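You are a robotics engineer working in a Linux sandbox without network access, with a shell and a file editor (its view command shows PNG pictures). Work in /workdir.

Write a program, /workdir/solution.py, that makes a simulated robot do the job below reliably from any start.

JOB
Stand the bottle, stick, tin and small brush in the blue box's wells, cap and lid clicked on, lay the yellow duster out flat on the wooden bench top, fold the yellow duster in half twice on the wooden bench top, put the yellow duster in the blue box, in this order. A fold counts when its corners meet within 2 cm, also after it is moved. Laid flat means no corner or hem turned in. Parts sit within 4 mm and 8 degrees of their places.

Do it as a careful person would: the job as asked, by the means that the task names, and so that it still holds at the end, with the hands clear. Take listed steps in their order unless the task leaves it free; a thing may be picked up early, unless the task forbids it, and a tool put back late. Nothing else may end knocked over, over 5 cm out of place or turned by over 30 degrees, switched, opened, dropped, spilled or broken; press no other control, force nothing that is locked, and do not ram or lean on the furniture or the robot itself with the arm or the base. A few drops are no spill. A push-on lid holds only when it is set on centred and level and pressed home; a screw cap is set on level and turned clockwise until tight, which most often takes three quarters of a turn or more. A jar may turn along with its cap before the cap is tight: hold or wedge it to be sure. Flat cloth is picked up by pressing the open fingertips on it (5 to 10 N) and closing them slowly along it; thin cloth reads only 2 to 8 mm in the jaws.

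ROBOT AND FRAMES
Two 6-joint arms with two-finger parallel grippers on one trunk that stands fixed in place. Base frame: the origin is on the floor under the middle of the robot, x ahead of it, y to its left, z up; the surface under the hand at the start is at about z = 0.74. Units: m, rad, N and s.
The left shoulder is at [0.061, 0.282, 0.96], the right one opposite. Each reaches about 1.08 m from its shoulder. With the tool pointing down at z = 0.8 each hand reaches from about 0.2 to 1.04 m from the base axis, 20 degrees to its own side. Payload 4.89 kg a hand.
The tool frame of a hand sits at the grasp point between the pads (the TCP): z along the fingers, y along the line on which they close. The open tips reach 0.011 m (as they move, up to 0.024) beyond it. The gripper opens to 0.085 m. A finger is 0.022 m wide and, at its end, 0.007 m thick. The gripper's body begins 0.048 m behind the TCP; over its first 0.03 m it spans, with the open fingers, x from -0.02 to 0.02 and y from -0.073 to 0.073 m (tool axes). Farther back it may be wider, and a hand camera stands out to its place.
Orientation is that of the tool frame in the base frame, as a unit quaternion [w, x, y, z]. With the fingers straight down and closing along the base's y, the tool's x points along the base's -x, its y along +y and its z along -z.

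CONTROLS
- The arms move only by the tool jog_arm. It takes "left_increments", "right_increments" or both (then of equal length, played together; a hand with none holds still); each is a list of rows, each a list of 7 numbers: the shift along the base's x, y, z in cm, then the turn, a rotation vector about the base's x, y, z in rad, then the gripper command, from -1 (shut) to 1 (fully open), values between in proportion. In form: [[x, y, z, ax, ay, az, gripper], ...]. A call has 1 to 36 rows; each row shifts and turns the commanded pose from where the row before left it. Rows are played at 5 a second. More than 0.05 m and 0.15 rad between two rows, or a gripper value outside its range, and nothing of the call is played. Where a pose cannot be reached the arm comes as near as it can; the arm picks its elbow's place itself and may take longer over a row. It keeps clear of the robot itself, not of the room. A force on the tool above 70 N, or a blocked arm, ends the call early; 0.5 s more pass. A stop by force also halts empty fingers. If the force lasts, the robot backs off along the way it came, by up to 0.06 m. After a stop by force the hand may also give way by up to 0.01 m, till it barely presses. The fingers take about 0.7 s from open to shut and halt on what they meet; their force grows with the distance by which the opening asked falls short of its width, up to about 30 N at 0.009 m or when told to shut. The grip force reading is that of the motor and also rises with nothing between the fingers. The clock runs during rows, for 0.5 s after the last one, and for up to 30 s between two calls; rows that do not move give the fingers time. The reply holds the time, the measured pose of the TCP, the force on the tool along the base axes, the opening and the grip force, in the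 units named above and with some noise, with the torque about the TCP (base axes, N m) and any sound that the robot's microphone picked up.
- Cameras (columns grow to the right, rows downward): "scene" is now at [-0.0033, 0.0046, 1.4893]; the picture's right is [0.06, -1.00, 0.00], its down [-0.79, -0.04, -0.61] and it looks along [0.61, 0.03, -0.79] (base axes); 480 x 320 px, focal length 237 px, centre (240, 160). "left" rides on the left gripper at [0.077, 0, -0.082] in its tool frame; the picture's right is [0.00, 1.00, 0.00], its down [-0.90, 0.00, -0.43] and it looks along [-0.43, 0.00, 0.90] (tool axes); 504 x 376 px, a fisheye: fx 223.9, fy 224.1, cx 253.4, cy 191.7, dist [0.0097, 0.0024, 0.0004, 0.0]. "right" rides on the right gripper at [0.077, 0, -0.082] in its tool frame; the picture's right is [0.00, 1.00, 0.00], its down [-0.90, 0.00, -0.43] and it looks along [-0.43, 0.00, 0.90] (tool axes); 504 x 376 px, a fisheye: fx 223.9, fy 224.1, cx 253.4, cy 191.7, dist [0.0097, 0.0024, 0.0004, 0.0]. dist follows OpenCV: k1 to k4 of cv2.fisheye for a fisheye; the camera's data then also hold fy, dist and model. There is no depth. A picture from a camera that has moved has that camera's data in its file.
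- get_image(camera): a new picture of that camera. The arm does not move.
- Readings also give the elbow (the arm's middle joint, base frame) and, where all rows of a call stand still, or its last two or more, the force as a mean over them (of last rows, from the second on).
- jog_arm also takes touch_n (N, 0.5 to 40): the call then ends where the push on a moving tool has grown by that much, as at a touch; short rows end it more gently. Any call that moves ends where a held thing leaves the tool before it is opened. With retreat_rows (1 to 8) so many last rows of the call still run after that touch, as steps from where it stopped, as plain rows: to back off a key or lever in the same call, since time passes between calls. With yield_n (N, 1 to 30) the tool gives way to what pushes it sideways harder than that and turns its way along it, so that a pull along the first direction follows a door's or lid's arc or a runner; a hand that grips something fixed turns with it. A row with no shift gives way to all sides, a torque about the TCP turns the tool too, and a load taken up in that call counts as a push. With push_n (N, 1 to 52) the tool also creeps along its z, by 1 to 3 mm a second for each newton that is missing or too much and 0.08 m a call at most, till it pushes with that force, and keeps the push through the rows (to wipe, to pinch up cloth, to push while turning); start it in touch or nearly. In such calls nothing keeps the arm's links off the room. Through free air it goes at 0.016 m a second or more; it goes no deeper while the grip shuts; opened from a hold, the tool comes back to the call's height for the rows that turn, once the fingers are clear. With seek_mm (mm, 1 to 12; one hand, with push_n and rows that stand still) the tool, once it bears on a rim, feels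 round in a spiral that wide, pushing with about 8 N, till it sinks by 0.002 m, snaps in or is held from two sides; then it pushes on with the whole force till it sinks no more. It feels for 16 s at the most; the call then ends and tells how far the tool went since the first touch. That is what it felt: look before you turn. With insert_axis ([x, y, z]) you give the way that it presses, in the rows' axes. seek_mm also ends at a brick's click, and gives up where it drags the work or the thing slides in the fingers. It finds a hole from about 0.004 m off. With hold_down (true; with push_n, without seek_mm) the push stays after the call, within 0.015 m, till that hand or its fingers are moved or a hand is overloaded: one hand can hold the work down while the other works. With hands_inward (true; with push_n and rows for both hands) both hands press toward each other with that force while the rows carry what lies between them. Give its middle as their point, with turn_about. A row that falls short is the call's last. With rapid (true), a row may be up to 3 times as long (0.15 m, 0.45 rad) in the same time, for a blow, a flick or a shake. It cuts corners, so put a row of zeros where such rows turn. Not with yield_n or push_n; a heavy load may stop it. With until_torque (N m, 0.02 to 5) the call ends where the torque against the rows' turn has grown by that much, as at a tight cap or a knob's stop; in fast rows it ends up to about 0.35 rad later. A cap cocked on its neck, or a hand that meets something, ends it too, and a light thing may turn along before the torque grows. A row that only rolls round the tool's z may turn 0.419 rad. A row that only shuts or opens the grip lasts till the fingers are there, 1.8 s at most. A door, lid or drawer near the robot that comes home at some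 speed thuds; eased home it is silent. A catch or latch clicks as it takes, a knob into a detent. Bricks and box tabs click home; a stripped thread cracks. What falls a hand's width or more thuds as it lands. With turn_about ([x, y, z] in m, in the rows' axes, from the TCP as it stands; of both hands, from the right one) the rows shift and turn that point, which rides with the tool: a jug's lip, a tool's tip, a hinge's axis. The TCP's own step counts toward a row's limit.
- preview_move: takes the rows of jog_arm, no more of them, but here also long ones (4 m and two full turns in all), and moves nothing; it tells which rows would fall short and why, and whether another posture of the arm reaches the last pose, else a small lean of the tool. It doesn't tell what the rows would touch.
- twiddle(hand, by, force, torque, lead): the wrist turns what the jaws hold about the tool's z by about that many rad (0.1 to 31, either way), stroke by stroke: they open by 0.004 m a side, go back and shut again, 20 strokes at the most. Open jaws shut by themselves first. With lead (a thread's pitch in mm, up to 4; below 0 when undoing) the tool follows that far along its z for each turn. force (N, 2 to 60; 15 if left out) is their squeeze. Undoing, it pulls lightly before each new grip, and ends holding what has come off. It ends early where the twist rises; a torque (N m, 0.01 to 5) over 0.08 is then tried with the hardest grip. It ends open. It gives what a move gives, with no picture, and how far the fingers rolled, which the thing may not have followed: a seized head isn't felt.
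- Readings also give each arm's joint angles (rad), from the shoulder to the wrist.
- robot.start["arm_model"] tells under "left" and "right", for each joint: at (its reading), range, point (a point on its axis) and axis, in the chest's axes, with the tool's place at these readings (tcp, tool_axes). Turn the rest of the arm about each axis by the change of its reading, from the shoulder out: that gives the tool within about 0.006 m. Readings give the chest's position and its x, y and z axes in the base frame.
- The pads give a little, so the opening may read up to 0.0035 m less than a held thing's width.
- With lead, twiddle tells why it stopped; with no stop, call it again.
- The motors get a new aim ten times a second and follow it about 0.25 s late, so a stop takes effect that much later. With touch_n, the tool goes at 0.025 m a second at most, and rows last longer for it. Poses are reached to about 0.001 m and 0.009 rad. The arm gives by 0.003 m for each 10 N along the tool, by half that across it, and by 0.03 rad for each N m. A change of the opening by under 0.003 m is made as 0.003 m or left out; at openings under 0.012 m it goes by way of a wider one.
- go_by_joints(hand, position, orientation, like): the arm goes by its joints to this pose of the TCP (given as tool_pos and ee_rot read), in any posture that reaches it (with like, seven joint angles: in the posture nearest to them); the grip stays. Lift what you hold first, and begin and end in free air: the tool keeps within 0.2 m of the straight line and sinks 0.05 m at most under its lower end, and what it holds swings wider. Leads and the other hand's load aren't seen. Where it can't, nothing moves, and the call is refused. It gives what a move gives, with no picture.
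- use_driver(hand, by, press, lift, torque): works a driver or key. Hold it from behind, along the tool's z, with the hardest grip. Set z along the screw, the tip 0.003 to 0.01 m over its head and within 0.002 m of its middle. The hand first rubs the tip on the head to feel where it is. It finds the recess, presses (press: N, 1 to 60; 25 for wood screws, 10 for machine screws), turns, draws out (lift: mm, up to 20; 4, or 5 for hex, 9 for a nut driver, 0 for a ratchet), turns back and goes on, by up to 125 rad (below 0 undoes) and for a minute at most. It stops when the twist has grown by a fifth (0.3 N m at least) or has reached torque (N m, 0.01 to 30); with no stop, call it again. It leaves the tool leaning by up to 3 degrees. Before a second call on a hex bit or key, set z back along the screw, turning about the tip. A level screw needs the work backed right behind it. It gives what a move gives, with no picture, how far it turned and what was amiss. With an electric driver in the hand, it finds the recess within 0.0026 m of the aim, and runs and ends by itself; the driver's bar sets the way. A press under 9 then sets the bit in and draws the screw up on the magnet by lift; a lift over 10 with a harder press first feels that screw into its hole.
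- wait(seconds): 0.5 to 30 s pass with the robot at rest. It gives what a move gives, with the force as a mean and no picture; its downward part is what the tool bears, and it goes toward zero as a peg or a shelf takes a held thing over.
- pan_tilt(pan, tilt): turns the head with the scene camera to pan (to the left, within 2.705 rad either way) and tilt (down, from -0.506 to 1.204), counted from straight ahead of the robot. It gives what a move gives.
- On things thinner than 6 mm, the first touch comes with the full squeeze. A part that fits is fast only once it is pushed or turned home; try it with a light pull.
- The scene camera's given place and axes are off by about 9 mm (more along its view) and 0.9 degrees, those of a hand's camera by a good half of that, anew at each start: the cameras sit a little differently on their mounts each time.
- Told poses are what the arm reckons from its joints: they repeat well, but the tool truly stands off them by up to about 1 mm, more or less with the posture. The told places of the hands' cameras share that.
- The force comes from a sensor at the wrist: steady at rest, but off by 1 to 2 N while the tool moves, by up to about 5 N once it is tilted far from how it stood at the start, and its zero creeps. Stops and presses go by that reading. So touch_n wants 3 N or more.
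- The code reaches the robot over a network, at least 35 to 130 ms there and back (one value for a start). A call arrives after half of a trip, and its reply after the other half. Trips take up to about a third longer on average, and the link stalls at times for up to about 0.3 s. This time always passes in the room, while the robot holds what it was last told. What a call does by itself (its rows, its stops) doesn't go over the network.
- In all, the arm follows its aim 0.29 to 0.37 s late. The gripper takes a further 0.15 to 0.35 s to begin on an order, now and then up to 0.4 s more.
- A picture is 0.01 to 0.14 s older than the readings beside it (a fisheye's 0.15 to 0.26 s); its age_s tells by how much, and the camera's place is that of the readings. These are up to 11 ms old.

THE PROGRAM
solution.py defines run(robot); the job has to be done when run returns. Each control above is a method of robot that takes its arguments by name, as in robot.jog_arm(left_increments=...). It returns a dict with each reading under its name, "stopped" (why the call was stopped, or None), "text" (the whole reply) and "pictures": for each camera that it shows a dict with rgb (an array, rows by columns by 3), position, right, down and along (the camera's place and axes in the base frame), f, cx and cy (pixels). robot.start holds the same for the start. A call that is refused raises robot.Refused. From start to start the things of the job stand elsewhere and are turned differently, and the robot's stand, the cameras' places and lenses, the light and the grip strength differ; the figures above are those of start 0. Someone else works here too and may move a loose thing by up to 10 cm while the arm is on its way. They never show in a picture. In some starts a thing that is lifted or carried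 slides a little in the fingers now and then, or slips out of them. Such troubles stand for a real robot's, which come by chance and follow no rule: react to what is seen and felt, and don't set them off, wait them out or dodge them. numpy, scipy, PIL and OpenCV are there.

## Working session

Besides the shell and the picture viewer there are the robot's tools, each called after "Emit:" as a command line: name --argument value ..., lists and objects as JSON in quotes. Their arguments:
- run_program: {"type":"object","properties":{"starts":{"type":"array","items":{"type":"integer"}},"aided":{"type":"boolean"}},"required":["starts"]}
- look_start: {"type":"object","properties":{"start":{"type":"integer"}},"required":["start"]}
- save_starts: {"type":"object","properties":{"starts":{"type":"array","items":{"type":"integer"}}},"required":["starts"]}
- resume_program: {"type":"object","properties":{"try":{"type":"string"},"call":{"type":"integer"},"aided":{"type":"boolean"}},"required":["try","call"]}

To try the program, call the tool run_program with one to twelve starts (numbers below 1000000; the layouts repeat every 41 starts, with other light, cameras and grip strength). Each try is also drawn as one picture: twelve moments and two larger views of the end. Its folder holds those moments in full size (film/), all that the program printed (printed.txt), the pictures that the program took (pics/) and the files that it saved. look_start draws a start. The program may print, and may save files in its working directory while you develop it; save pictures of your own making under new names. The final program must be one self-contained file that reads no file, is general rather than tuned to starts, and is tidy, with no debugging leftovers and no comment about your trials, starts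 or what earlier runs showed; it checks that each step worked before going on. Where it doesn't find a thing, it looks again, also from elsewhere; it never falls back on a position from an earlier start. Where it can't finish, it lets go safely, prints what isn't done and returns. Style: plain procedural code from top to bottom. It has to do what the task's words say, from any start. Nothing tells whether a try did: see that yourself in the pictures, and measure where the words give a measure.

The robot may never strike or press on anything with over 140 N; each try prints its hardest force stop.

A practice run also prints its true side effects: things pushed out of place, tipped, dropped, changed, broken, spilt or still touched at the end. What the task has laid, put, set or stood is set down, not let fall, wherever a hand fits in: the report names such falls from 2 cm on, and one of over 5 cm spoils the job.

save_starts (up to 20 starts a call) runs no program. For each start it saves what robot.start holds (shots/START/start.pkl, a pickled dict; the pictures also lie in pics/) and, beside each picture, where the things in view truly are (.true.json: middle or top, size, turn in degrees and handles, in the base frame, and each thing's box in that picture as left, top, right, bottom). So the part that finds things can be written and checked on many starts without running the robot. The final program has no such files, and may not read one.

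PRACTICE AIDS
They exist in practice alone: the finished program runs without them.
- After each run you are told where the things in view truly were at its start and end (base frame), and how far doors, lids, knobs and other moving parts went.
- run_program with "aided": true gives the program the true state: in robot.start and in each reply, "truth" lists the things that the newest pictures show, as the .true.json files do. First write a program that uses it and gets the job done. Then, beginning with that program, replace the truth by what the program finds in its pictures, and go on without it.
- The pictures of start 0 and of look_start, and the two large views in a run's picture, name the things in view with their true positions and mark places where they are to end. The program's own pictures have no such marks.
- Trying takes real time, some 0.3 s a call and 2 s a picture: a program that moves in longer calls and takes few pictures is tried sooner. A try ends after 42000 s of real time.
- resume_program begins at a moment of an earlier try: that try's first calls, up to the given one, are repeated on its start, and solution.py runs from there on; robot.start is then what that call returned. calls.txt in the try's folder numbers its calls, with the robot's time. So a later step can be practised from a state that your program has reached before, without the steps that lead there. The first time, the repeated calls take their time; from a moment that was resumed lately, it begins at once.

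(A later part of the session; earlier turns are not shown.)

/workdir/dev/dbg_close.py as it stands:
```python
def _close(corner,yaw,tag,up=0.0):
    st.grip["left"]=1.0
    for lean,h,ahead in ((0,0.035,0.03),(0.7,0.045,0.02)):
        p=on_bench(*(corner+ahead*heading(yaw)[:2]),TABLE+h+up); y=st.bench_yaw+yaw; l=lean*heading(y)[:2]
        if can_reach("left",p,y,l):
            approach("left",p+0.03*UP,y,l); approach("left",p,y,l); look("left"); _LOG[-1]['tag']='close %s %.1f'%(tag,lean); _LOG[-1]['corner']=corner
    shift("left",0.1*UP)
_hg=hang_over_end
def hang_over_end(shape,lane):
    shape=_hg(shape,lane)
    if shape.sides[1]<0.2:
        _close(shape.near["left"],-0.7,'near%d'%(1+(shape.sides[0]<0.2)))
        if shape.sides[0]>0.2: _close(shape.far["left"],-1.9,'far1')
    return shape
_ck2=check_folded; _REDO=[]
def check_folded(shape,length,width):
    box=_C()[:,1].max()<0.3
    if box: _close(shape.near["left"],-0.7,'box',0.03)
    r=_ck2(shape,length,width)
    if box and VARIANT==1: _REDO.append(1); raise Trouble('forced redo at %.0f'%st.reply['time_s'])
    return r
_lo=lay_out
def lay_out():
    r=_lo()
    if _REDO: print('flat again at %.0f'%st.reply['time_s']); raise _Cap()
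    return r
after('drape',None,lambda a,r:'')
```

Emit:
run_program --starts '[1,2,3,4,5,9,10,18,20,22,24,27]' --aided true

```text
start 1: the program ran to its end; ended at 2019 s after 969 calls; force stops 0; side effects: none; picture: runs/052_start1/film.png
truly, at the start (base frame, m): cleaner bottle middle [0.847, -0.181, 0.79], turned -179.0 degrees; filler stick middle [0.767, -0.067, 0.769], turned 86.0 degrees; wax tin middle [0.643, -0.044, 0.759], turned -47.0 degrees; seam brush middle [0.768, -0.149, 0.757], turned 54.0 degrees; bottle cap middle [0.836, -0.016, 0.753], turned -96.0 degrees; tin lid middle [0.72, -0.106, 0.745], turned -52.0 degrees; yellow duster middle [0.666, 0.069, 0.758], its own corners [[0.689, 0.125, 0.75], [0.762, 0.111, 0.744], [0.594, 0.008, 0.741], [0.57, 0.071, 0.741]], 25% lying open; wooden bench top top [1.064, -0.378, 0.74], turned -45.0 degrees; blue box top [0.471, -0.118, 0.744], turned -45.0 degrees; green tray middle [0.636, -0.396, 0.752], turned -45.0 degrees; care kit box middle [0.499, -0.145, 0.756], turned -45.0 degrees
truly, at the end (base frame, m): cleaner bottle middle [0.635, -0.168, 0.804], turned 94.0 degrees; filler stick middle [0.6, -0.205, 0.783], turned 161.0 degrees; wax tin middle [0.773, 0.094, 0.764], turned 58.0 degrees; seam brush middle [0.518, -0.286, 0.771], turned -45.0 degrees; bottle cap middle [0.635, -0.168, 0.846], turned -45.0 degrees; tin lid middle [0.741, -0.158, 0.745], turned 65.0 degrees; yellow duster middle [0.666, 0.068, 0.757], its own corners [[0.689, 0.125, 0.75], [0.758, 0.113, 0.741], [0.593, 0.008, 0.741], [0.569, 0.071, 0.741]], 26% lying open; wooden bench top top [1.064, -0.378, 0.74], turned -45.0 degrees; blue box top [0.471, -0.118, 0.744], turned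 -45.0 degrees; green tray middle [0.636, -0.396, 0.752], turned -45.0 degrees; care kit box middle [0.499, -0.145, 0.756], turned -45.0 degrees
toppled bottle 90
bottle: the bottle was not found
tipped bottle 0
toppled tin 90
tin: the tin was not found
tin: the part is not in the left hand
tipped tin 90
tin: the part is not in the left hand
tin: the part is not in the left hand
tin: the part is not in the left hand
tin: the part is not in the left hand
tin: the part is not in the left hand
tin: the part is not in the left hand
tin: the part is not in the left hand
tin: the part is not in the left hand
tin: the tin is not where it was
FAILED the tin is not in the box
toppled cap 90
cap: the cap was not found
tipped cap 0
  [560] STOP stopped in row 8 (left hand): the held thing left the tool; the commanded pose is now the 
lid: it slipped out of the fingers
lid: the lid did not go in
lid: the lid did not go in
lid: the lid did not go in
lid: the lid did not go in
lid: the lid did not go in
lid: the lid did not go in
lid: the lid did not go in
lid: the lid did not go in
lid: the lid did not go in
lid: the lid did not go in
lid: the lid did not go in
FAILED the lid is not in the box

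start 2: the program ran to its end; ended at 1801 s after 699 calls; force stops 0; side effects: none; picture: runs/052_start2/film.png
truly, at the start (base frame, m): cleaner bottle middle [0.597, 0.216, 0.79], turned -53.0 degrees; filler stick middle [0.89, 0.126, 0.769], turned -162.0 degrees; wax tin middle [0.71, 0.031, 0.759], turned -15.0 degrees; seam brush middle [0.829, -0.189, 0.757], turned 104.0 degrees; bottle cap middle [0.617, 0.126, 0.753], turned -45.0 degrees; tin lid middle [0.919, 0.04, 0.745], turned 136.0 degrees; yellow duster middle [0.703, 0.175, 0.758], its own corners [[0.724, 0.231, 0.75], [0.797, 0.217, 0.745], [0.631, 0.114, 0.741], [0.606, 0.177, 0.741]], 26% lying open; wooden bench top top [1.1, -0.272, 0.74], turned -45.0 degrees; blue box top [0.507, -0.012, 0.744], turned -45.0 degrees; care kit box middle [0.534, -0.039, 0.756], turned -45.0 degrees; green tray middle [0.672, -0.29, 0.752], turned -45.0 degrees
truly, at the end (base frame, m): cleaner bottle middle [0.671, -0.062, 0.804], turned 7.0 degrees; filler stick middle [0.635, -0.098, 0.783], turned -116.0 degrees; wax tin middle [0.597, -0.138, 0.773], turned 75.0 degrees; seam brush middle [0.553, -0.181, 0.771], turned -45.0 degrees; bottle cap middle [0.779, 0.051, 0.758], turned -32.0 degrees; tin lid middle [0.597, -0.138, 0.79], turned -146.0 degrees; yellow duster middle [0.764, 0.129, 0.759], its own corners [[0.71, 0.21, 0.741], [0.787, 0.234, 0.741], [0.796, 0.021, 0.741], [0.737, 0.05, 0.745]], 24% lying open; wooden bench top top [1.1, -0.272, 0.74], turned -45.0 degrees; blue box top [0.507, -0.012, 0.744], turned -45.0 degrees; green tray middle [0.672, -0.29, 0.752], turned -45.0 degrees
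  [46] STOP stopped in row 1 (right hand): the held thing left the tool; the commanded pose is now the
dev it slipped out of the fingers
toppled stick 0
stick: the stick was not found
dev the part is not in the left hand
toppled brush 0
brush: the brush was not found
  [164] STOP stopped in row 4 (right hand): the held thing left the tool; the commanded pose is now the
brush: it slipped out of the fingers
brush: the part is not in the left hand
brush: there is no way to take hold of the toppled brush
brush: there is no way to take hold of the toppled brush
brush: the part is not in the left hand
brush: there is no way to take hold of the toppled brush
brush: the part is not in the left hand
brush: the part is not in the left hand
brush: the part is not in the left hand
brush: the part is not in the left hand
brush: there is no way to take hold of the toppled brush
FAILED the brush is not in the box
toppled cap 91
cap: the cap was not found
cap: the cap was not found
cap: the cap was not found
cap: the cap was not found
cap: the cap was not found
cap: the cap was not found
cap: the cap was not found
cap: the cap was not found
cap: there is no way to take hold of the toppled cap
cap: the cap was not found
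cap: the cap was not found
cap: the cap was not found
FAILED the cap is not in the box

start 3: the program ran to its end; ended at 679 s after 307 calls; force stops 0; side effects: none; picture: runs/052_start3/film.png
truly, at the start (base frame, m): cleaner bottle middle [0.558, 0.1, 0.79], turned -55.0 degrees; filler stick middle [0.712, -0.04, 0.769], turned -98.0 degrees; wax tin middle [0.833, 0.028, 0.759], turned -64.0 degrees; seam brush middle [0.781, -0.229, 0.757], turned -124.0 degrees; bottle cap middle [0.965, 0.135, 0.753], turned 58.0 degrees; tin lid middle [0.639, 0.192, 0.745], turned 114.0 degrees; yellow duster middle [0.702, 0.104, 0.757], its own corners [[0.724, 0.16, 0.75], [0.797, 0.146, 0.744], [0.629, 0.045, 0.741], [0.605, 0.107, 0.741]], 26% lying open; wooden bench top top [1.1, -0.343, 0.74], turned -45.0 degrees; blue box top [0.507, -0.082, 0.744], turned -45.0 degrees; green tray middle [0.672, -0.36, 0.752], turned -45.0 degrees; care kit box middle [0.534, -0.109, 0.756], turned -45.0 degrees
truly, at the end (base frame, m): cleaner bottle middle [0.676, -0.135, 0.804], turned 154.0 degrees; filler stick middle [0.639, -0.169, 0.783], turned -22.0 degrees; wax tin middle [0.599, -0.209, 0.773], turned 18.0 degrees; seam brush middle [0.557, -0.252, 0.771], turned 134.0 degrees; bottle cap middle [0.676, -0.135, 0.846], turned 115.0 degrees; tin lid middle [0.599, -0.209, 0.79], turned 173.0 degrees; yellow duster middle [0.702, 0.104, 0.757], its own corners [[0.724, 0.16, 0.75], [0.797, 0.146, 0.744], [0.629, 0.045, 0.741], [0.605, 0.107, 0.741]], 26% lying open; wooden bench top top [1.1, -0.343, 0.74], turned -45.0 degrees; blue box top [0.512, -0.083, 0.744], turned -45.0 degrees; green tray middle [0.672, -0.36, 0.752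], turned -45.0 degrees
toppled bottle 90
bottle: the bottle was not found
tipped bottle 0
dev the part is not in the right hand
toppled brush 0
brush: the brush was not found
brush: there is no way to take hold of the toppled brush
brush: there is no way to take hold of the toppled brush

start 4: the program ran to its end; ended at 2548 s after 1063 calls; force stops 1, the hardest at 79 N; side effects: none; picture: runs/052_start4/film.png
truly, at the start (base frame, m): cleaner bottle middle [0.562, 0.174, 0.79], turned -44.0 degrees; filler stick middle [0.771, 0.162, 0.769], turned -78.0 degrees; wax tin middle [0.66, -0.057, 0.759], turned -59.0 degrees; seam brush middle [0.767, -0.19, 0.757], turned -113.0 degrees; bottle cap middle [0.545, 0.051, 0.753], turned -48.0 degrees; tin lid middle [0.84, -0.129, 0.745], turned -79.0 degrees; yellow duster middle [0.632, 0.104, 0.758], its own corners [[0.654, 0.16, 0.75], [0.726, 0.146, 0.744], [0.56, 0.044, 0.744], [0.535, 0.107, 0.741]], 26% lying open; wooden bench top top [1.029, -0.343, 0.74], turned -45.0 degrees; blue box top [0.436, -0.082, 0.744], turned -45.0 degrees; green tray middle [0.601, -0.361, 0.752], turned -45.0 degrees; care kit box middle [0.463, -0.11, 0.756], turned -45.0 degrees
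truly, at the end (base frame, m): cleaner bottle middle [0.6, -0.131, 0.804], turned 16.0 degrees; filler stick middle [0.77, 0.144, 0.75], turned 16.0 degrees; wax tin middle [0.677, -0.047, 0.759], turned 118.0 degrees; seam brush middle [0.482, -0.252, 0.771], turned 135.0 degrees; tin lid middle [0.649, -0.235, 0.745], turned 4.0 degrees; yellow duster middle [0.639, 0.038, 0.758], its own corners [[0.621, 0.135, 0.741], [0.668, 0.176, 0.75], [0.599, -0.061, 0.774], [0.704, -0.051, 0.778]], 26% lying open; wooden bench top top [1.029, -0.343, 0.74], turned -45.0 degrees; blue box top [0.436, -0.082, 0.744], turned -45.0 degrees; green tray middle [0.601, -0.361, 0.752], turned -45.0 degrees
toppled stick 90
stick: the stick was not found
stick: the stick is not where it was
stick: the stick is not where it was
stick: the stick is not where it was
stick: the stick is not where it was
stick: the stick is not where it was
stick: the stick is not where it was
stick: the stick is not where it was
stick: the stick is not where it was
stick: the stick is not where it was
stick: the stick was not found
stick: the stick was not found
FAILED the stick is not in the box
toppled tin 90
tin: the tin was not found
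tin: the tin was not found
tin: the tin was not found
tin: the tin was not found
tin: the tin was not found
tin: the tin was not found
tin: the tin was not found
tin: the tin was not found
tin: the tin was not found
tin: the tin was not found
tin: the tin was not found
tin: the tin was not found
FAILED the tin is not in the box
  [522] STOP stopped in row 1 (left hand): the force on the tool passed its limit at 79 N (the readings
dev stopped in row 1 (left hand): the force on the tool passed its limit at 79 N (the readings are from after the stop); the commanded pose is now the measured one
toppled cap 60
cap: the cap was not found
cap: the cap is not where it was
cap: the cap was not found
cap: the cap was not found
cap: the cap was not found
cap: the cap was not found
cap: the cap was not found
cap: the cap was not found
cap: the cap was not found
cap: the cap was not found
cap: the cap was not found
cap: the cap was not found
FAILED the cap is not in the box
lid: the lid did not go in
lid: the lid did not go in
lid: the lid did not go in
lid: the lid did not go in
lid: the lid did not go in
lid: the lid did not go in
lid: the lid is not where it was
lid: the lid did not go in
lid: the lid was not found
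lid: the lid was not found
lid: the lid was not found
lid: the lid was not found
FAILED the lid is not in the box

start 5: the program ran to its end; ended at 3125 s after 1376 calls; force stops 0; side effects: none; picture: runs/052_start5/film.png
truly, at the start (base frame, m): cleaner bottle middle [0.88, 0.007, 0.79], turned -112.0 degrees; filler stick middle [0.581, 0.223, 0.769], turned 16.0 degrees; wax tin middle [0.64, 0.021, 0.759], turned -37.0 degrees; seam brush middle [0.816, 0.138, 0.757], turned 113.0 degrees; bottle cap middle [0.761, -0.177, 0.753], turned -145.0 degrees; tin lid middle [0.819, -0.069, 0.745], turned -42.0 degrees; yellow duster middle [0.666, 0.14, 0.758], its own corners [[0.689, 0.196, 0.75], [0.762, 0.182, 0.744], [0.594, 0.081, 0.741], [0.569, 0.142, 0.741]], 26% lying open; wooden bench top top [1.064, -0.307, 0.74], turned -45.0 degrees; blue box top [0.471, -0.047, 0.744], turned -45.0 degrees; green tray middle [0.636, -0.325, 0.752], turned -45.0 degrees; care kit box middle [0.499, -0.074, 0.756], turned -45.0 degrees
truly, at the end (base frame, m): cleaner bottle middle [0.638, -0.099, 0.804], turned -52.0 degrees; filler stick middle [0.6, -0.136, 0.783], turned 61.0 degrees; wax tin middle [0.683, -0.023, 0.764], turned -121.0 degrees; seam brush middle [0.518, -0.218, 0.771], turned -46.0 degrees; bottle cap middle [0.756, -0.182, 0.757], turned -165.0 degrees; tin lid middle [0.741, -0.076, 0.745], turned -59.0 degrees; yellow duster middle [0.666, 0.139, 0.757], its own corners [[0.689, 0.196, 0.75], [0.762, 0.182, 0.744], [0.593, 0.082, 0.741], [0.569, 0.142, 0.741]], 27% lying open; wooden bench top top [1.064, -0.307, 0.74], turned -45.0 degrees; blue box top [0.473, -0.048, 0.744], turned -45.0 degrees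; green tray middle [0.636, -0.325, 0.752], turned -45.0 degrees
toppled tin 90
tin: the tin was not found
tin: the tin was not found
tin: the tin is not where it was
tin: the tin was not found
tin: the tin was not found
tin: the tin was not found
tin: the tin was not found
tin: the tin was not found
tin: the tin was not found
tin: the tin was not found
tin: the tin was not found
tin: the tin was not found
FAILED the tin is not in the box
toppled brush 90
brush: the brush was not found
  [285] STOP stopped in row 4 (left hand): the held thing left the tool; the commanded pose is now the 
brush: it slipped out of the fingers
  [312] STOP stopped in row 8 (left hand): the held thing left the tool; the commanded pose is now the 
brush: it slipped out of the fingers
  [356] STOP stopped in row 2 (left hand): the held thing left the tool; the commanded pose is now the 
brush: it slipped out of the fingers
brush: the brush is not where it was
brush: the part is not in the left hand
brush: the part is not in the left hand
brush: the part is not in the left hand
brush: the part is not in the left hand
brush: the part is not in the left hand
brush: the part is not in the left hand
brush: the part is not in the left hand
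FAILED the brush is not in the box
toppled cap 90
cap: the cap was not found
cap: the part is not in the right hand
cap: the part is not in the right hand
cap: the part is not in the right hand
cap: the part is not in the right hand
cap: the part is not in the right hand
cap: the part is not in the right hand
cap: the part is not in the right hand
cap: the part is not in the right hand
cap: the part is not in the right hand
cap: the part is not in the right hand
cap: the part is not in the right hand
FAILED the cap is not in the box
lid: the lid did not go in
lid: the lid did not go in
lid: the lid did not go in
  [1086] STOP stopped in row 1 (left hand): the held thing left the tool; the commanded pose is now the 
lid: it slipped out of the fingers
lid: the lid did not go in
lid: the lid did not go in
lid: the lid did not go in
lid: the lid did not go in
lid: the lid did not go in
lid: the lid did not go in
lid: the lid did not go in
lid: the lid did not go in
  [1371] STOP stopped in row 11 (left hand): the held thing left the tool; the commanded pose is now the
FAILED it slipped out of the fingers

start 9: the program ran to its end; ended at 2410 s after 1056 calls; force stops 0; side effects: none; picture: runs/052_start9/film.png
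truly, at the start (base frame, m): cleaner bottle middle [0.9, 0.081, 0.79], turned -63.0 degrees; filler stick middle [0.87, -0.057, 0.769], turned -127.0 degrees; wax tin middle [0.685, 0.04, 0.759], turned -34.0 degrees; seam brush middle [0.798, 0.157, 0.757], turned 163.0 degrees; bottle cap middle [0.991, 0.019, 0.753], turned -41.0 degrees; tin lid middle [0.784, -0.092, 0.745], turned 55.0 degrees; yellow duster middle [0.702, 0.175, 0.757], its own corners [[0.724, 0.231, 0.75], [0.797, 0.217, 0.744], [0.629, 0.116, 0.741], [0.605, 0.178, 0.741]], 26% lying open; wooden bench top top [1.1, -0.272, 0.74], turned -45.0 degrees; blue box top [0.507, -0.012, 0.744], turned -45.0 degrees; green tray middle [0.672, -0.29, 0.752], turned -45.0 degrees; care kit box middle [0.534, -0.039, 0.756], turned -45.0 degrees
truly, at the end (base frame, m): cleaner bottle middle [0.874, 0.073, 0.759], turned -16.0 degrees; filler stick middle [0.873, -0.065, 0.75], turned 118.0 degrees; wax tin middle [0.597, -0.137, 0.773], turned 71.0 degrees; seam brush middle [0.553, -0.181, 0.771], turned 135.0 degrees; bottle cap middle [0.798, 0.107, 0.757], turned 165.0 degrees; tin lid middle [0.597, -0.137, 0.79], turned 130.0 degrees; yellow duster middle [0.702, 0.175, 0.757], its own corners [[0.724, 0.231, 0.75], [0.797, 0.217, 0.744], [0.629, 0.116, 0.741], [0.605, 0.178, 0.741]], 26% lying open; wooden bench top top [1.1, -0.272, 0.74], turned -45.0 degrees; blue box top [0.507, -0.012, 0.744], turned -45.0 degrees; green tray middle [0.672, -0.29, 0.752], turned -45.0 degrees
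toppled bottle 90
bottle: the bottle was not found
bottle: the bottle is not where it was
bottle: the bottle is not where it was
bottle: the bottle is not where it was
bottle: the bottle is not where it was
bottle: the bottle is not where it was
bottle: the bottle is not where it was
bottle: the bottle is not where it was
bottle: the bottle is not where it was
bottle: the bottle was not found
bottle: the bottle is not where it was
bottle: the bottle is not where it was
FAILED the bottle is not in the box
toppled stick 90
stick: the stick was not found
stick: the part is not in the right hand
stick: the part is not in the right hand
stick: the part is not in the right hand
stick: the part is not in the right hand
stick: the part is not in the right hand
stick: the part is not in the right hand
stick: the part is not in the right hand
stick: the part is not in the right hand
stick: the part is not in the right hand
stick: the part is not in the right hand
stick: the part is not in the right hand
FAILED the stick is not in the box
toppled cap 90
cap: the cap was not found
cap: the part is not in the left hand
cap: the part is not in the left hand
cap: the cap is not where it was
cap: the part is not in the left hand
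cap: the part is not in the left hand
cap: the part is not in the left hand
cap: the part is not in the left hand
cap: the part is not in the left hand
cap: the part is not in the left hand
cap: the part is not in the left hand
cap: the part is not in the left hand
FAILED the cap is not in the box

start 10: the program ran to its end; ended at 2072 s after 850 calls; force stops 0; side effects: none; picture: runs/052_start10/film.png
truly, at the start (base frame, m): cleaner bottle middle [0.548, 0.176, 0.79], turned -42.0 degrees; filler stick middle [0.755, -0.18, 0.769], turned -65.0 degrees; wax tin middle [0.709, 0.051, 0.759], turned -56.0 degrees; seam brush middle [1.03, 0.12, 0.757], turned -90.0 degrees; bottle cap middle [0.687, 0.3, 0.753], turned -42.0 degrees; tin lid middle [0.859, -0.028, 0.745], turned 31.0 degrees; yellow duster middle [0.702, 0.175, 0.757], its own corners [[0.724, 0.231, 0.75], [0.797, 0.217, 0.744], [0.629, 0.116, 0.741], [0.605, 0.178, 0.741]], 26% lying open; wooden bench top top [1.1, -0.272, 0.74], turned -45.0 degrees; blue box top [0.507, -0.012, 0.744], turned -45.0 degrees; care kit box middle [0.534, -0.039, 0.756], turned -45.0 degrees; green tray middle [0.672, -0.29, 0.752], turned -45.0 degrees
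truly, at the end (base frame, m): cleaner bottle middle [0.656, -0.075, 0.804], turned 10.0 degrees; filler stick middle [0.617, -0.111, 0.783], turned -37.0 degrees; wax tin middle [0.578, -0.148, 0.773], turned 47.0 degrees; seam brush middle [0.698, -0.189, 0.753], turned 137.0 degrees; bottle cap middle [0.734, -0.006, 0.757], turned 151.0 degrees; tin lid middle [0.578, -0.148, 0.79], turned 58.0 degrees; yellow duster middle [0.702, 0.175, 0.756], its own corners [[0.724, 0.231, 0.75], [0.797, 0.217, 0.744], [0.629, 0.116, 0.741], [0.605, 0.178, 0.741]], 26% lying open; wooden bench top top [1.1, -0.272, 0.74], turned -45.0 degrees; blue box top [0.494, -0.018, 0.744], turned -47.0 degrees; green tray middle [0.672, -0.29, 0.752], turned -45.0 degrees
  [98] STOP stopped in row 5 (left hand): the held thing left the tool; the commanded pose is now the 
dev it slipped out of the fingers
toppled brush 90
brush: the brush was not found
brush: there is no way to take hold of the toppled brush
brush: the part is not in the left hand
brush: there is no way to take hold of the toppled brush
brush: the part is not in the left hand
brush: the part is not in the left hand
brush: the brush is not where it was
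brush: the part is not in the left hand
brush: the brush did not go in
brush: the part is not in the right hand
  [391] STOP stopped in row 1 (left hand): the held thing left the tool; the commanded pose is now the 
brush: it slipped out of the fingers
brush: there is no way to take hold of the toppled brush
FAILED the brush is not in the box
toppled cap 90
cap: the cap was not found
cap: the cap did not go in
tipped cap 180
tipped cap 90
cap: the part is not in the left hand
cap: the part is not in the left hand
cap: the part is not in the left hand
cap: the part is not in the left hand
cap: the part is not in the left hand
cap: the part is not in the left hand
cap: the part is not in the left hand
cap: the part is not in the left hand
FAILED the cap is not in the box

start 18: the program ran to its end; ended at 870 s after 414 calls; force stops 0; side effects: none; picture: runs/052_start18/film.png
truly, at the start (base frame, m): cleaner bottle middle [0.601, 0.134, 0.79], turned -35.0 degrees; filler stick middle [0.926, -0.094, 0.769], turned -58.0 degrees; wax tin middle [0.827, -0.173, 0.759], turned 163.0 degrees; seam brush middle [0.911, 0.081, 0.757], turned 27.0 degrees; bottle cap middle [0.652, 0.091, 0.753], turned -45.0 degrees; tin lid middle [0.74, 0.013, 0.745], turned -54.0 degrees; yellow duster middle [0.738, 0.14, 0.758], its own corners [[0.76, 0.196, 0.75], [0.832, 0.182, 0.745], [0.666, 0.078, 0.741], [0.641, 0.142, 0.741]], 26% lying open; wooden bench top top [1.135, -0.307, 0.74], turned -45.0 degrees; blue box top [0.542, -0.047, 0.744], turned -45.0 degrees; green tray middle [0.707, -0.325, 0.752], turned -45.0 degrees; care kit box middle [0.569, -0.074, 0.756], turned -45.0 degrees
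truly, at the end (base frame, m): cleaner bottle middle [0.709, -0.099, 0.804], turned 13.0 degrees; filler stick middle [0.674, -0.135, 0.783], turned -32.0 degrees; wax tin middle [0.633, -0.173, 0.773], turned 39.0 degrees; seam brush middle [0.591, -0.216, 0.771], turned -45.0 degrees; bottle cap middle [0.709, -0.099, 0.846], turned 16.0 degrees; tin lid middle [0.633, -0.173, 0.79], turned 65.0 degrees; yellow duster middle [0.773, 0.149, 0.755], its own corners [[0.774, 0.2, 0.749], [0.847, 0.205, 0.741], [0.706, 0.076, 0.741], [0.701, 0.154, 0.741]], 24% lying open; wooden bench top top [1.135, -0.307, 0.74], turned -45.0 degrees; blue box top [0.545, -0.048, 0.744], turned -45.0 degrees; green tray middle [0.707, -0.325, 0.752], turned -45.0 degrees
toppled bottle 90
bottle: the bottle was not found
tipped bottle 0
dev the part is not in the right hand
toppled tin 90
tin: the tin was not found
tin: the part is not in the left hand
tin: the part is not in the right hand
tipped tin 0
cap: the duster lay on the cap

start 20: the program ran to its end; ended at 2128 s after 861 calls; force stops 0; side effects: none; picture: runs/052_start20/film.png
truly, at the start (base frame, m): cleaner bottle middle [0.653, 0.211, 0.79], turned 153.0 degrees; filler stick middle [0.992, 0.058, 0.769], turned 97.0 degrees; wax tin middle [0.666, -0.007, 0.759], turned -60.0 degrees; seam brush middle [0.961, -0.141, 0.757], turned -65.0 degrees; bottle cap middle [0.754, -0.246, 0.753], turned -10.0 degrees; tin lid middle [0.912, 0.062, 0.745], turned 38.0 degrees; yellow duster middle [0.702, 0.105, 0.758], its own corners [[0.724, 0.16, 0.75], [0.797, 0.146, 0.744], [0.628, 0.046, 0.741], [0.605, 0.107, 0.741]], 25% lying open; wooden bench top top [1.1, -0.343, 0.74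], turned -45.0 degrees; blue box top [0.507, -0.082, 0.744], turned -45.0 degrees; green tray middle [0.672, -0.36, 0.752], turned -45.0 degrees; care kit box middle [0.534, -0.109, 0.756], turned -45.0 degrees
truly, at the end (base frame, m): cleaner bottle middle [0.653, 0.211, 0.79], turned 151.0 degrees; filler stick middle [0.635, -0.17, 0.783], turned 126.0 degrees; wax tin middle [0.595, -0.208, 0.773], turned 60.0 degrees; seam brush middle [0.884, -0.116, 0.757], turned -59.0 degrees; bottle cap middle [0.749, -0.067, 0.753], turned -107.0 degrees; tin lid middle [0.595, -0.208, 0.79], turned 123.0 degrees; yellow duster middle [0.702, 0.104, 0.757], its own corners [[0.724, 0.16, 0.75], [0.797, 0.146, 0.744], [0.629, 0.045, 0.741], [0.605, 0.107, 0.741]], 27% lying open; wooden bench top top [1.1, -0.343, 0.74], turned -45.0 degrees; blue box top [0.507, -0.082, 0.744], turned -45.0 degrees; green tray middle [0.672, -0.36, 0.752], turned -45.0 degrees
  [23] STOP stopped in row 1 (left hand): the held thing left the tool; the commanded pose is now the 
bottle: it slipped out of the fingers
  [24] STOP stopped in row 4 (left hand): the held thing left the tool; the commanded pose is now the 
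FAILED it slipped out of the fingers
toppled stick 90
stick: the stick was not found
tipped stick 0
dev the part is not in the right hand
toppled brush 0
brush: the brush was not found
brush: there is no way to take hold of the toppled brush
brush: there is no way to take hold of the toppled brush
brush: there is no way to take hold of the toppled brush
brush: there is no way to take hold of the toppled brush
brush: there is no way to take hold of the toppled brush
brush: the part is not in the left hand
brush: there is no way to take hold of the toppled brush
brush: there is no way to take hold of the toppled brush
brush: there is no way to take hold of the toppled brush
brush: there is no way to take hold of the toppled brush
brush: there is no way to take hold of the toppled brush
FAILED the brush is not in the box
toppled cap 90
cap: the cap was not found
tipped cap 0
cap: the cap did not go in
cap: the cap did not go in
cap: the cap did not go in
cap: the cap did not go in
cap: the cap did not go in
cap: the cap did not go in
cap: the cap did not go in
cap: the cap did not go in
cap: the cap did not go in
cap: the cap did not go in
FAILED the cap is not in the box
  [809] STOP stopped in row 9 (left hand): the held thing left the tool; the commanded pose is now the 
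  [809] heard: thud
lid: it slipped out of the fingers

start 22: the program ran to its end; ended at 2305 s after 1125 calls; force stops 0; side effects: none; picture: runs/052_start22/film.png
truly, at the start (base frame, m): cleaner bottle middle [0.585, 0.141, 0.79], turned 117.0 degrees; filler stick middle [0.648, 0.208, 0.769], turned 138.0 degrees; wax tin middle [0.704, 0.039, 0.759], turned -45.0 degrees; seam brush middle [1.016, 0.092, 0.757], turned -32.0 degrees; bottle cap middle [0.831, -0.111, 0.753], turned -137.0 degrees; tin lid middle [0.808, -0.037, 0.745], turned 29.0 degrees; yellow duster middle [0.737, 0.141, 0.758], its own corners [[0.76, 0.196, 0.75], [0.832, 0.182, 0.744], [0.662, 0.083, 0.741], [0.64, 0.142, 0.741]], 25% lying open; wooden bench top top [1.135, -0.307, 0.74], turned -45.0 degrees; blue box top [0.542, -0.047, 0.744], turned -45.0 degrees; green tray middle [0.707, -0.325, 0.752], turned -45.0 degrees; care kit box middle [0.569, -0.074, 0.756], turned -45.0 degrees
truly, at the end (base frame, m): cleaner bottle middle [0.708, -0.097, 0.804], turned 177.0 degrees; filler stick middle [0.672, -0.134, 0.783], turned -177.0 degrees; wax tin middle [0.926, -0.173, 0.764], turned -161.0 degrees; seam brush middle [0.591, -0.217, 0.772], turned -45.0 degrees; bottle cap middle [0.708, -0.097, 0.846], turned -91.0 degrees; tin lid middle [0.812, -0.089, 0.745], turned -8.0 degrees; yellow duster middle [0.827, 0.098, 0.755], its own corners [[0.743, 0.174, 0.741], [0.835, 0.198, 0.741], [0.86, 0.049, 0.755], [0.82, -0.016, 0.741]], 28% lying open; wooden bench top top [1.135, -0.307, 0.74], turned -45.0 degrees; blue box top [0.543, -0.047, 0.744], turned -45.0 degrees; care kit box middle [0.57, -0.074, 0.756], turned -45.0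 degrees; green tray middle [0.707, -0.325, 0.752], turned -45.0 degrees
toppled tin 91
tin: the tin was not found
tin: the part is not in the right hand
tin: the part is not in the left hand
tipped tin 180
tipped tin 180
tipped tin 180
tipped tin 180
tipped tin 180
tipped tin 180
tin: the right hand did not get to [ 0.9  -0.15  0.78]
  [356] STOP stopped in row 6 (right hand): the arm was blocked (forearm on something outside); the com
tipped tin 90
tipped tin 90
FAILED the tin is not in the box
toppled cap 90
cap: the cap was not found
cap: the part is not in the right hand
cap: the part is not in the right hand
cap: the part is not in the right hand
cap: the part is not in the right hand
cap: the part is not in the right hand
tipped cap 0
  [696] STOP stopped in row 10 (right hand): it sank and bears again, or is held from two sides; the co
lid: the lid did not go in
lid: the lid did not go in
lid: the lid did not go in
lid: the lid did not go in
lid: the lid did not go in
lid: the lid did not go in
lid: the lid did not go in
lid: the lid did not go in
lid: the lid did not go in
lid: the lid did not go in
lid: the lid did not go in
lid: the lid did not go in
FAILED the lid is not in the box
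  [1124] SHORT  left hand out of reach: row 4 (row 4: joint 3 at its end (1 is at the shoulder); short by 0.04 m and 0.0 rad) right_tool_pos: [0.4196,

start 24: the program ran to its end; ended at 2496 s after 1109 calls; force stops 0; side effects: none; picture: runs/052_start24/film.png
truly, at the start (base frame, m): cleaner bottle middle [0.546, 0.181, 0.79], turned 60.0 degrees; filler stick middle [0.749, 0.013, 0.769], turned -133.0 degrees; wax tin middle [0.887, -0.139, 0.759], turned 30.0 degrees; seam brush middle [0.738, -0.086, 0.757], turned -140.0 degrees; bottle cap middle [0.539, 0.046, 0.753], turned -43.0 degrees; tin lid middle [0.687, -0.034, 0.745], turned -33.0 degrees; yellow duster middle [0.631, 0.104, 0.758], its own corners [[0.654, 0.16, 0.75], [0.726, 0.146, 0.744], [0.56, 0.044, 0.741], [0.534, 0.106, 0.741]], 27% lying open; wooden bench top top [1.029, -0.343, 0.74], turned -45.0 degrees; blue box top [0.436, -0.082, 0.744], turned -45.0 degrees; green tray middle [0.601, -0.361, 0.752], turned -45.0 degrees; care kit box middle [0.463, -0.11, 0.756], turned -45.0 degrees
truly, at the end (base frame, m): cleaner bottle middle [0.661, 0.291, 0.759], turned 43.0 degrees; filler stick middle [0.762, 0.046, 0.75], turned -45.0 degrees; wax tin middle [0.526, -0.208, 0.773], turned 79.0 degrees; seam brush middle [0.485, -0.251, 0.771], turned 135.0 degrees; bottle cap middle [0.706, -0.153, 0.753], turned -35.0 degrees; tin lid middle [0.526, -0.208, 0.79], turned 40.0 degrees; yellow duster middle [0.654, 0.112, 0.755], its own corners [[0.662, 0.163, 0.748], [0.733, 0.165, 0.741], [0.598, 0.037, 0.741], [0.549, 0.104, 0.741]], 26% lying open; wooden bench top top [1.029, -0.343, 0.74], turned -45.0 degrees; blue box top [0.438, -0.082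, 0.744], turned -45.0 degrees; green tray middle [0.601, -0.361, 0.752], turned -45.0 degrees
toppled bottle 90
bottle: the bottle was not found
bottle: the bottle is not where it was
bottle: the bottle is not where it was
bottle: the bottle was not found
bottle: the bottle was not found
bottle: the bottle is not where it was
bottle: the bottle is not where it was
bottle: the bottle is not where it was
bottle: the bottle is not where it was
bottle: the bottle is not where it was
bottle: the bottle is not where it was
bottle: the bottle is not where it was
FAILED the bottle is not in the box
toppled stick 90
stick: the stick was not found
stick: the stick is not where it was
stick: the stick is not where it was
stick: the stick was not found
stick: the stick was not found
stick: the stick was not found
stick: the stick was not found
stick: the stick is not where it was
stick: the stick is not where it was
stick: the stick was not found
stick: the stick was not found
stick: the stick was not found
FAILED the stick is not in the box
toppled brush 90
brush: the brush was not found
tipped brush 0
cap: the duster lay on the cap
cap: the cap did not go in
cap: the cap did not go in
cap: the cap did not go in
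cap: the cap did not go in
cap: the cap did not go in
cap: the cap did not go in
cap: the cap did not go in
cap: the cap did not go in
cap: the cap did not go in
  [1027] STOP stopped in row 6 (left hand): the held thing left the tool; the commanded pose is now the 
cap: it slipped out of the fingers
cap: the cap did not go in
FAILED the cap is not in the box

start 27: the program ran to its end; ended at 2625 s after 1203 calls; force stops 0; side effects: none; picture: runs/052_start27/film.png
truly, at the start (base frame, m): cleaner bottle middle [0.552, 0.183, 0.79], turned -45.0 degrees; filler stick middle [0.783, -0.085, 0.769], turned 5.0 degrees; wax tin middle [0.888, 0.131, 0.759], turned -74.0 degrees; seam brush middle [0.89, -0.04, 0.757], turned 79.0 degrees; bottle cap middle [0.599, 0.234, 0.753], turned -142.0 degrees; tin lid middle [0.823, 0.041, 0.745], turned -63.0 degrees; yellow duster middle [0.702, 0.174, 0.757], its own corners [[0.724, 0.231, 0.75], [0.797, 0.217, 0.744], [0.629, 0.116, 0.741], [0.605, 0.178, 0.741]], 27% lying open; wooden bench top top [1.1, -0.272, 0.74], turned -45.0 degrees; blue box top [0.507, -0.012, 0.744], turned -45.0 degrees; green tray middle [0.672, -0.29, 0.752], turned -45.0 degrees; care kit box middle [0.534, -0.039, 0.756], turned -45.0 degrees
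truly, at the end (base frame, m): cleaner bottle middle [0.671, -0.063, 0.804], turned 15.0 degrees; filler stick middle [0.635, -0.099, 0.783], turned 94.0 degrees; wax tin middle [0.883, 0.131, 0.764], turned 0.0 degrees; seam brush middle [0.553, -0.179, 0.771], turned -45.0 degrees; bottle cap middle [0.748, 0.343, 0.754], turned -59.0 degrees; tin lid middle [0.72, -0.166, 0.745], turned 99.0 degrees; yellow duster middle [0.702, 0.174, 0.757], its own corners [[0.724, 0.231, 0.75], [0.797, 0.217, 0.744], [0.629, 0.116, 0.741], [0.605, 0.178, 0.741]], 27% lying open; wooden bench top top [1.1, -0.272, 0.74], turned -45.0 degrees; blue box top [0.507, -0.012, 0.744], turned -45.0 degrees; green tray middle [0.672, -0.29, 0.752], turned -45.0 degrees
toppled tin 90
tin: the tin was not found
tin: the tin was not found
tin: the tin was not found
tin: the tin was not found
tin: the tin was not found
tin: the tin was not found
tin: the tin was not found
tin: the tin was not found
tin: the tin was not found
tin: the tin was not found
tin: the tin was not found
tin: the tin was not found
FAILED the tin is not in the box
toppled brush 90
brush: the brush was not found
  [310] STOP stopped in row 1 (left hand): the held thing left the tool; the commanded pose is now the 
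brush: it slipped out of the fingers
  [342] STOP stopped in row 1 (left hand): the held thing left the tool; the commanded pose is now the 
brush: it slipped out of the fingers
tipped brush 0
brush: the brush is not where it was
toppled cap 90
cap: the cap was not found
tipped cap 180
tipped cap 90
cap: the part is not in the left hand
cap: the part is not in the left hand
cap: the part is not in the left hand
cap: the part is not in the left hand
cap: the part is not in the left hand
cap: the part is not in the left hand
tipped cap 180
cap: the cap is not where it was
cap: the cap was not found
FAILED the cap is not in the box
lid: the lid did not go in
lid: the lid did not go in
lid: the lid did not go in
lid: the lid did not go in
lid: the lid did not go in
lid: the lid did not go in
lid: the lid did not go in
lid: the lid did not go in
lid: the lid did not go in
lid: the lid did not go in
lid: the lid did not go in
lid: the lid did not go in
FAILED the lid is not in the box
```

```bash
cd /workdir/dev; for s in 1 4 5 9 24; do echo == $s; grep -E "see_toppled|best_lie|toppled|tipped" ../runs/052_start$s/say.txt | cut -c1-110 | awk '/best_lie/{b=b" "substr($5,1,4)substr($6,1,1); next} {print $0 " |" b; b=""}' | head -22; done
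```

```text
== 1
toppled bottle 90 |
[46 123s p9] see_toppled bottle ('46 37 37', array([ 0.1, -5.7]), 105) -166.0 90 | 0.57F 0.58F
tipped bottle 0 |
[80 205s p15] see_toppled bottle None 49.0 0 | 0.74T 0.74T
toppled tin 90 |
[165 359s p29] see_toppled tin ('24 47 38', array([3.3, 6.3]), 117) -31.0 90 | 0.43F 0.45F
[188 422s p34] see_toppled tin ('24 47 38', array([1. , 9.5]), 11) -53.0 90 | 0.44F 0.46F
tipped tin 90 |
[218 490s p40] see_toppled tin ('24 47 38', array([-1. ,  8.5]), 60) -16.0 90 | 0.45F 0.45F
[241 552s p45] see_toppled tin ('24 47 38', array([-0.2,  8.3]), 161) -20.0 90 | 0.44F 0.45F
[268 618s p50] see_toppled tin ('24 47 38', array([2., 8.]), 90) -18.0 90 | 0.45F 0.45F
[293 679s p55] see_toppled tin ('24 47 38', array([1.8, 7.7]), 24) -14.0 90 | 0.46F 0.47F
[318 741s p60] see_toppled tin ('24 47 38', array([-4.7,  8.2]), 93) 14.0 90 | 0.44F 0.46F
[341 801s p65] see_toppled tin ('24 47 38', array([-4.,  8.]), 90) 13.0 90 | 0.45F 0.45F
[366 864s p70] see_toppled tin ('24 47 38', array([-3.5,  8. ]), 42) 10.0 90 | 0.44F 0.45F
[391 923s p75] see_toppled tin ('24 47 38', array([-2.2,  5.7]), 69) 38.0 90 | 0.43F 0.46F
[415 985s p80] see_toppled tin None 59.0 90 | 0.37F 0.38F
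toppled cap 90 |
[479 1105s p91] see_toppled cap ('18 33 33', array([-3.1,  5. ]), 102) 14.0 90 | 0.72F 0.59F 0.72F
tipped cap 0 |
[515 1198s p97] see_toppled cap None -105.0 0 | 0.74T 0.67T 0.74T
== 4
toppled stick 90 |
[71 155s p13] see_toppled stick None 16.0 90 | 0.59T 0.59T
[92 204s p19] see_toppled stick None 16.0 90 | 0.59T 0.60T
[116 259s p26] see_toppled stick None 16.0 90 | 0.58T 0.60T
[137 311s p32] see_toppled stick None 16.0 90 | 0.59T 0.60T
[161 367s p39] see_toppled stick None 16.0 90 | 0.59T 0.59T
[185 423s p46] see_toppled stick None 16.0 90 | 0.60T 0.60T
[209 482s p53] see_toppled stick None 16.0 90 | 0.59T 0.60T
[233 538s p60] see_toppled stick None 16.0 90 | 0.59T 0.59T
[257 593s p67] see_toppled stick None 16.0 90 | 0.59T 0.59T
[278 643s p73] see_toppled stick None 16.0 90 | 0.59T 0.60T
[296 691s p78] see_toppled stick None 16.0 90 | 0.59T 0.60T
[330 775s p83] see_toppled tin None 120.0 90 | 0.31F 0.33F
toppled tin 90 |
[345 801s p88] see_toppled tin None 120.0 90 |
[359 843s p92] see_toppled tin None 120.0 90 |
[376 904s p97] see_toppled tin None 120.0 90 | 0.28F 0.29F
[391 931s p101] see_toppled tin None 120.0 90 |
[405 972s p105] see_toppled tin None 120.0 90 |
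[419 1011s p109] see_toppled tin None 120.0 90 |
[433 1050s p113] see_toppled tin None 120.0 90 |
[447 1090s p117] see_toppled tin None 120.0 90 |
== 5
toppled tin 90 |
[98 203s p17] see_toppled tin None -122.0 90 | 0.32F 0.34F
[112 226s p21] see_toppled tin None -122.0 90 |
[130 275s p26] see_toppled tin None -122.0 90 |
[144 316s p30] see_toppled tin None -122.0 90 |
[158 358s p34] see_toppled tin None -122.0 90 |
[172 403s p38] see_toppled tin None -122.0 90 |
[186 444s p42] see_toppled tin None -122.0 90 |
[200 488s p46] see_toppled tin None -122.0 90 |
[214 527s p50] see_toppled tin None -122.0 90 |
[228 568s p54] see_toppled tin None -122.0 90 |
[242 607s p58] see_toppled tin None -122.0 90 |
toppled brush 90 |
[278 709s p64] see_toppled brush ('14 55 34', array([ 3. , 13.8]), 66) -27.0 90 | 0.57F 0.59F
[304 780s p69] see_toppled brush ('14 55 34', array([-13.8,   1.5]), 210) -72.0 90 | 0.52F 0.51F
[331 852s p74] see_toppled brush None -52.0 0 | 0.36F 0.38F
[382 966s p83] see_toppled brush None -46.0 0 | 0.22F 0.23F
[406 1029s p90] see_toppled brush None -46.0 0 | 0.35F 0.35F
[441 1101s p99] see_toppled brush None -46.0 0 | 0.33F 0.33F
[476 1174s p108] see_toppled brush None -46.0 0 | 0.17F 0.21F
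[508 1251s p116] see_toppled brush None -46.0 0 | 0.24F 0.23F
[539 1322s p123] see_toppled brush None -46.0 0 | 0.31F 0.31F
== 9
toppled bottle 90 |
[45 119s p9] see_toppled bottle None -16.0 90 | 0.55T 0.59T
[65 171s p15] see_toppled bottle None -16.0 90 | 0.54T 0.59T
[85 223s p21] see_toppled bottle None -16.0 90 | 0.55T 0.60T
[105 276s p27] see_toppled bottle None -16.0 90 | 0.54T 0.59T
[125 328s p33] see_toppled bottle None -16.0 90 | 0.55T 0.60T
[145 384s p39] see_toppled bottle None -16.0 90 | 0.54T 0.59T
[165 440s p45] see_toppled bottle None -16.0 90 | 0.54T 0.59T
[185 494s p51] see_toppled bottle None -16.0 90 | 0.54T 0.59T
[205 545s p57] see_toppled bottle None -16.0 90 | 0.54T 0.59T
[223 594s p62] see_toppled bottle None -16.0 90 | 0.55T 0.59T
[243 648s p68] see_toppled bottle None -16.0 90 | 0.54T 0.59T
toppled stick 90 |
[282 736s p75] see_toppled stick None 118.0 90 | 0.60T 0.61T
[315 803s p83] see_toppled stick None 118.0 90 | 0.60T 0.57T
[347 867s p90] see_toppled stick None 118.0 90 | 0.60T 0.61T
[381 934s p98] see_toppled stick None 118.0 90 | 0.59T 0.57T
[413 997s p105] see_toppled stick None 118.0 90 | 0.59T 0.60T
[442 1059s p112] see_toppled stick None 118.0 90 | 0.60T 0.57T
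[474 1125s p120] see_toppled stick None 118.0 90 | 0.60T 0.58T
[504 1188s p127] see_toppled stick None 118.0 90 | 0.59T 0.60T
[533 1248s p134] see_toppled stick None 118.0 90 | 0.59T 0.59T
== 24
toppled bottle 90 |
[46 113s p9] see_toppled bottle None 43.0 90 | 0.39T 0.44T
[66 161s p15] see_toppled bottle None 43.0 90 | 0.39T 0.44T
[86 210s p21] see_toppled bottle None 43.0 90 | 0.38T 0.44T
[104 256s p26] see_toppled bottle None 43.0 90 | 0.38T 0.41T
[122 304s p31] see_toppled bottle None 43.0 90 | 0.39T 0.44T
[142 355s p37] see_toppled bottle None 43.0 90 | 0.37T 0.41T
[162 408s p43] see_toppled bottle None 43.0 90 | 0.38T 0.42T
[182 459s p49] see_toppled bottle None 43.0 90 | 0.38T 0.43T
[202 509s p55] see_toppled bottle None 43.0 90 | 0.37T 0.42T
[229 565s p63] see_toppled bottle None 43.0 90 | 0.37T 0.42T
[249 614s p69] see_toppled bottle None 43.0 90 | 0.38T 0.42T
toppled stick 90 |
[287 689s p76] see_toppled stick None -45.0 90 | 0.61T 0.60T
[308 740s p82] see_toppled stick None -45.0 90 | 0.61T 0.60T
[332 792s p89] see_toppled stick None -45.0 90 | 0.61T 0.60T
[350 839s p94] see_toppled stick None -45.0 90 | 0.61T 0.60T
[368 883s p99] see_toppled stick None -45.0 90 | 0.61T 0.60T
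[386 927s p104] see_toppled stick None -45.0 90 | 0.64T 0.63T
[404 972s p109] see_toppled stick None -45.0 90 | 0.61T 0.60T
[425 1021s p115] see_toppled stick None -45.0 90 | 0.63T 0.63T
[446 1070s p121] see_toppled stick None -45.0 90 | 0.61T 0.60T
```

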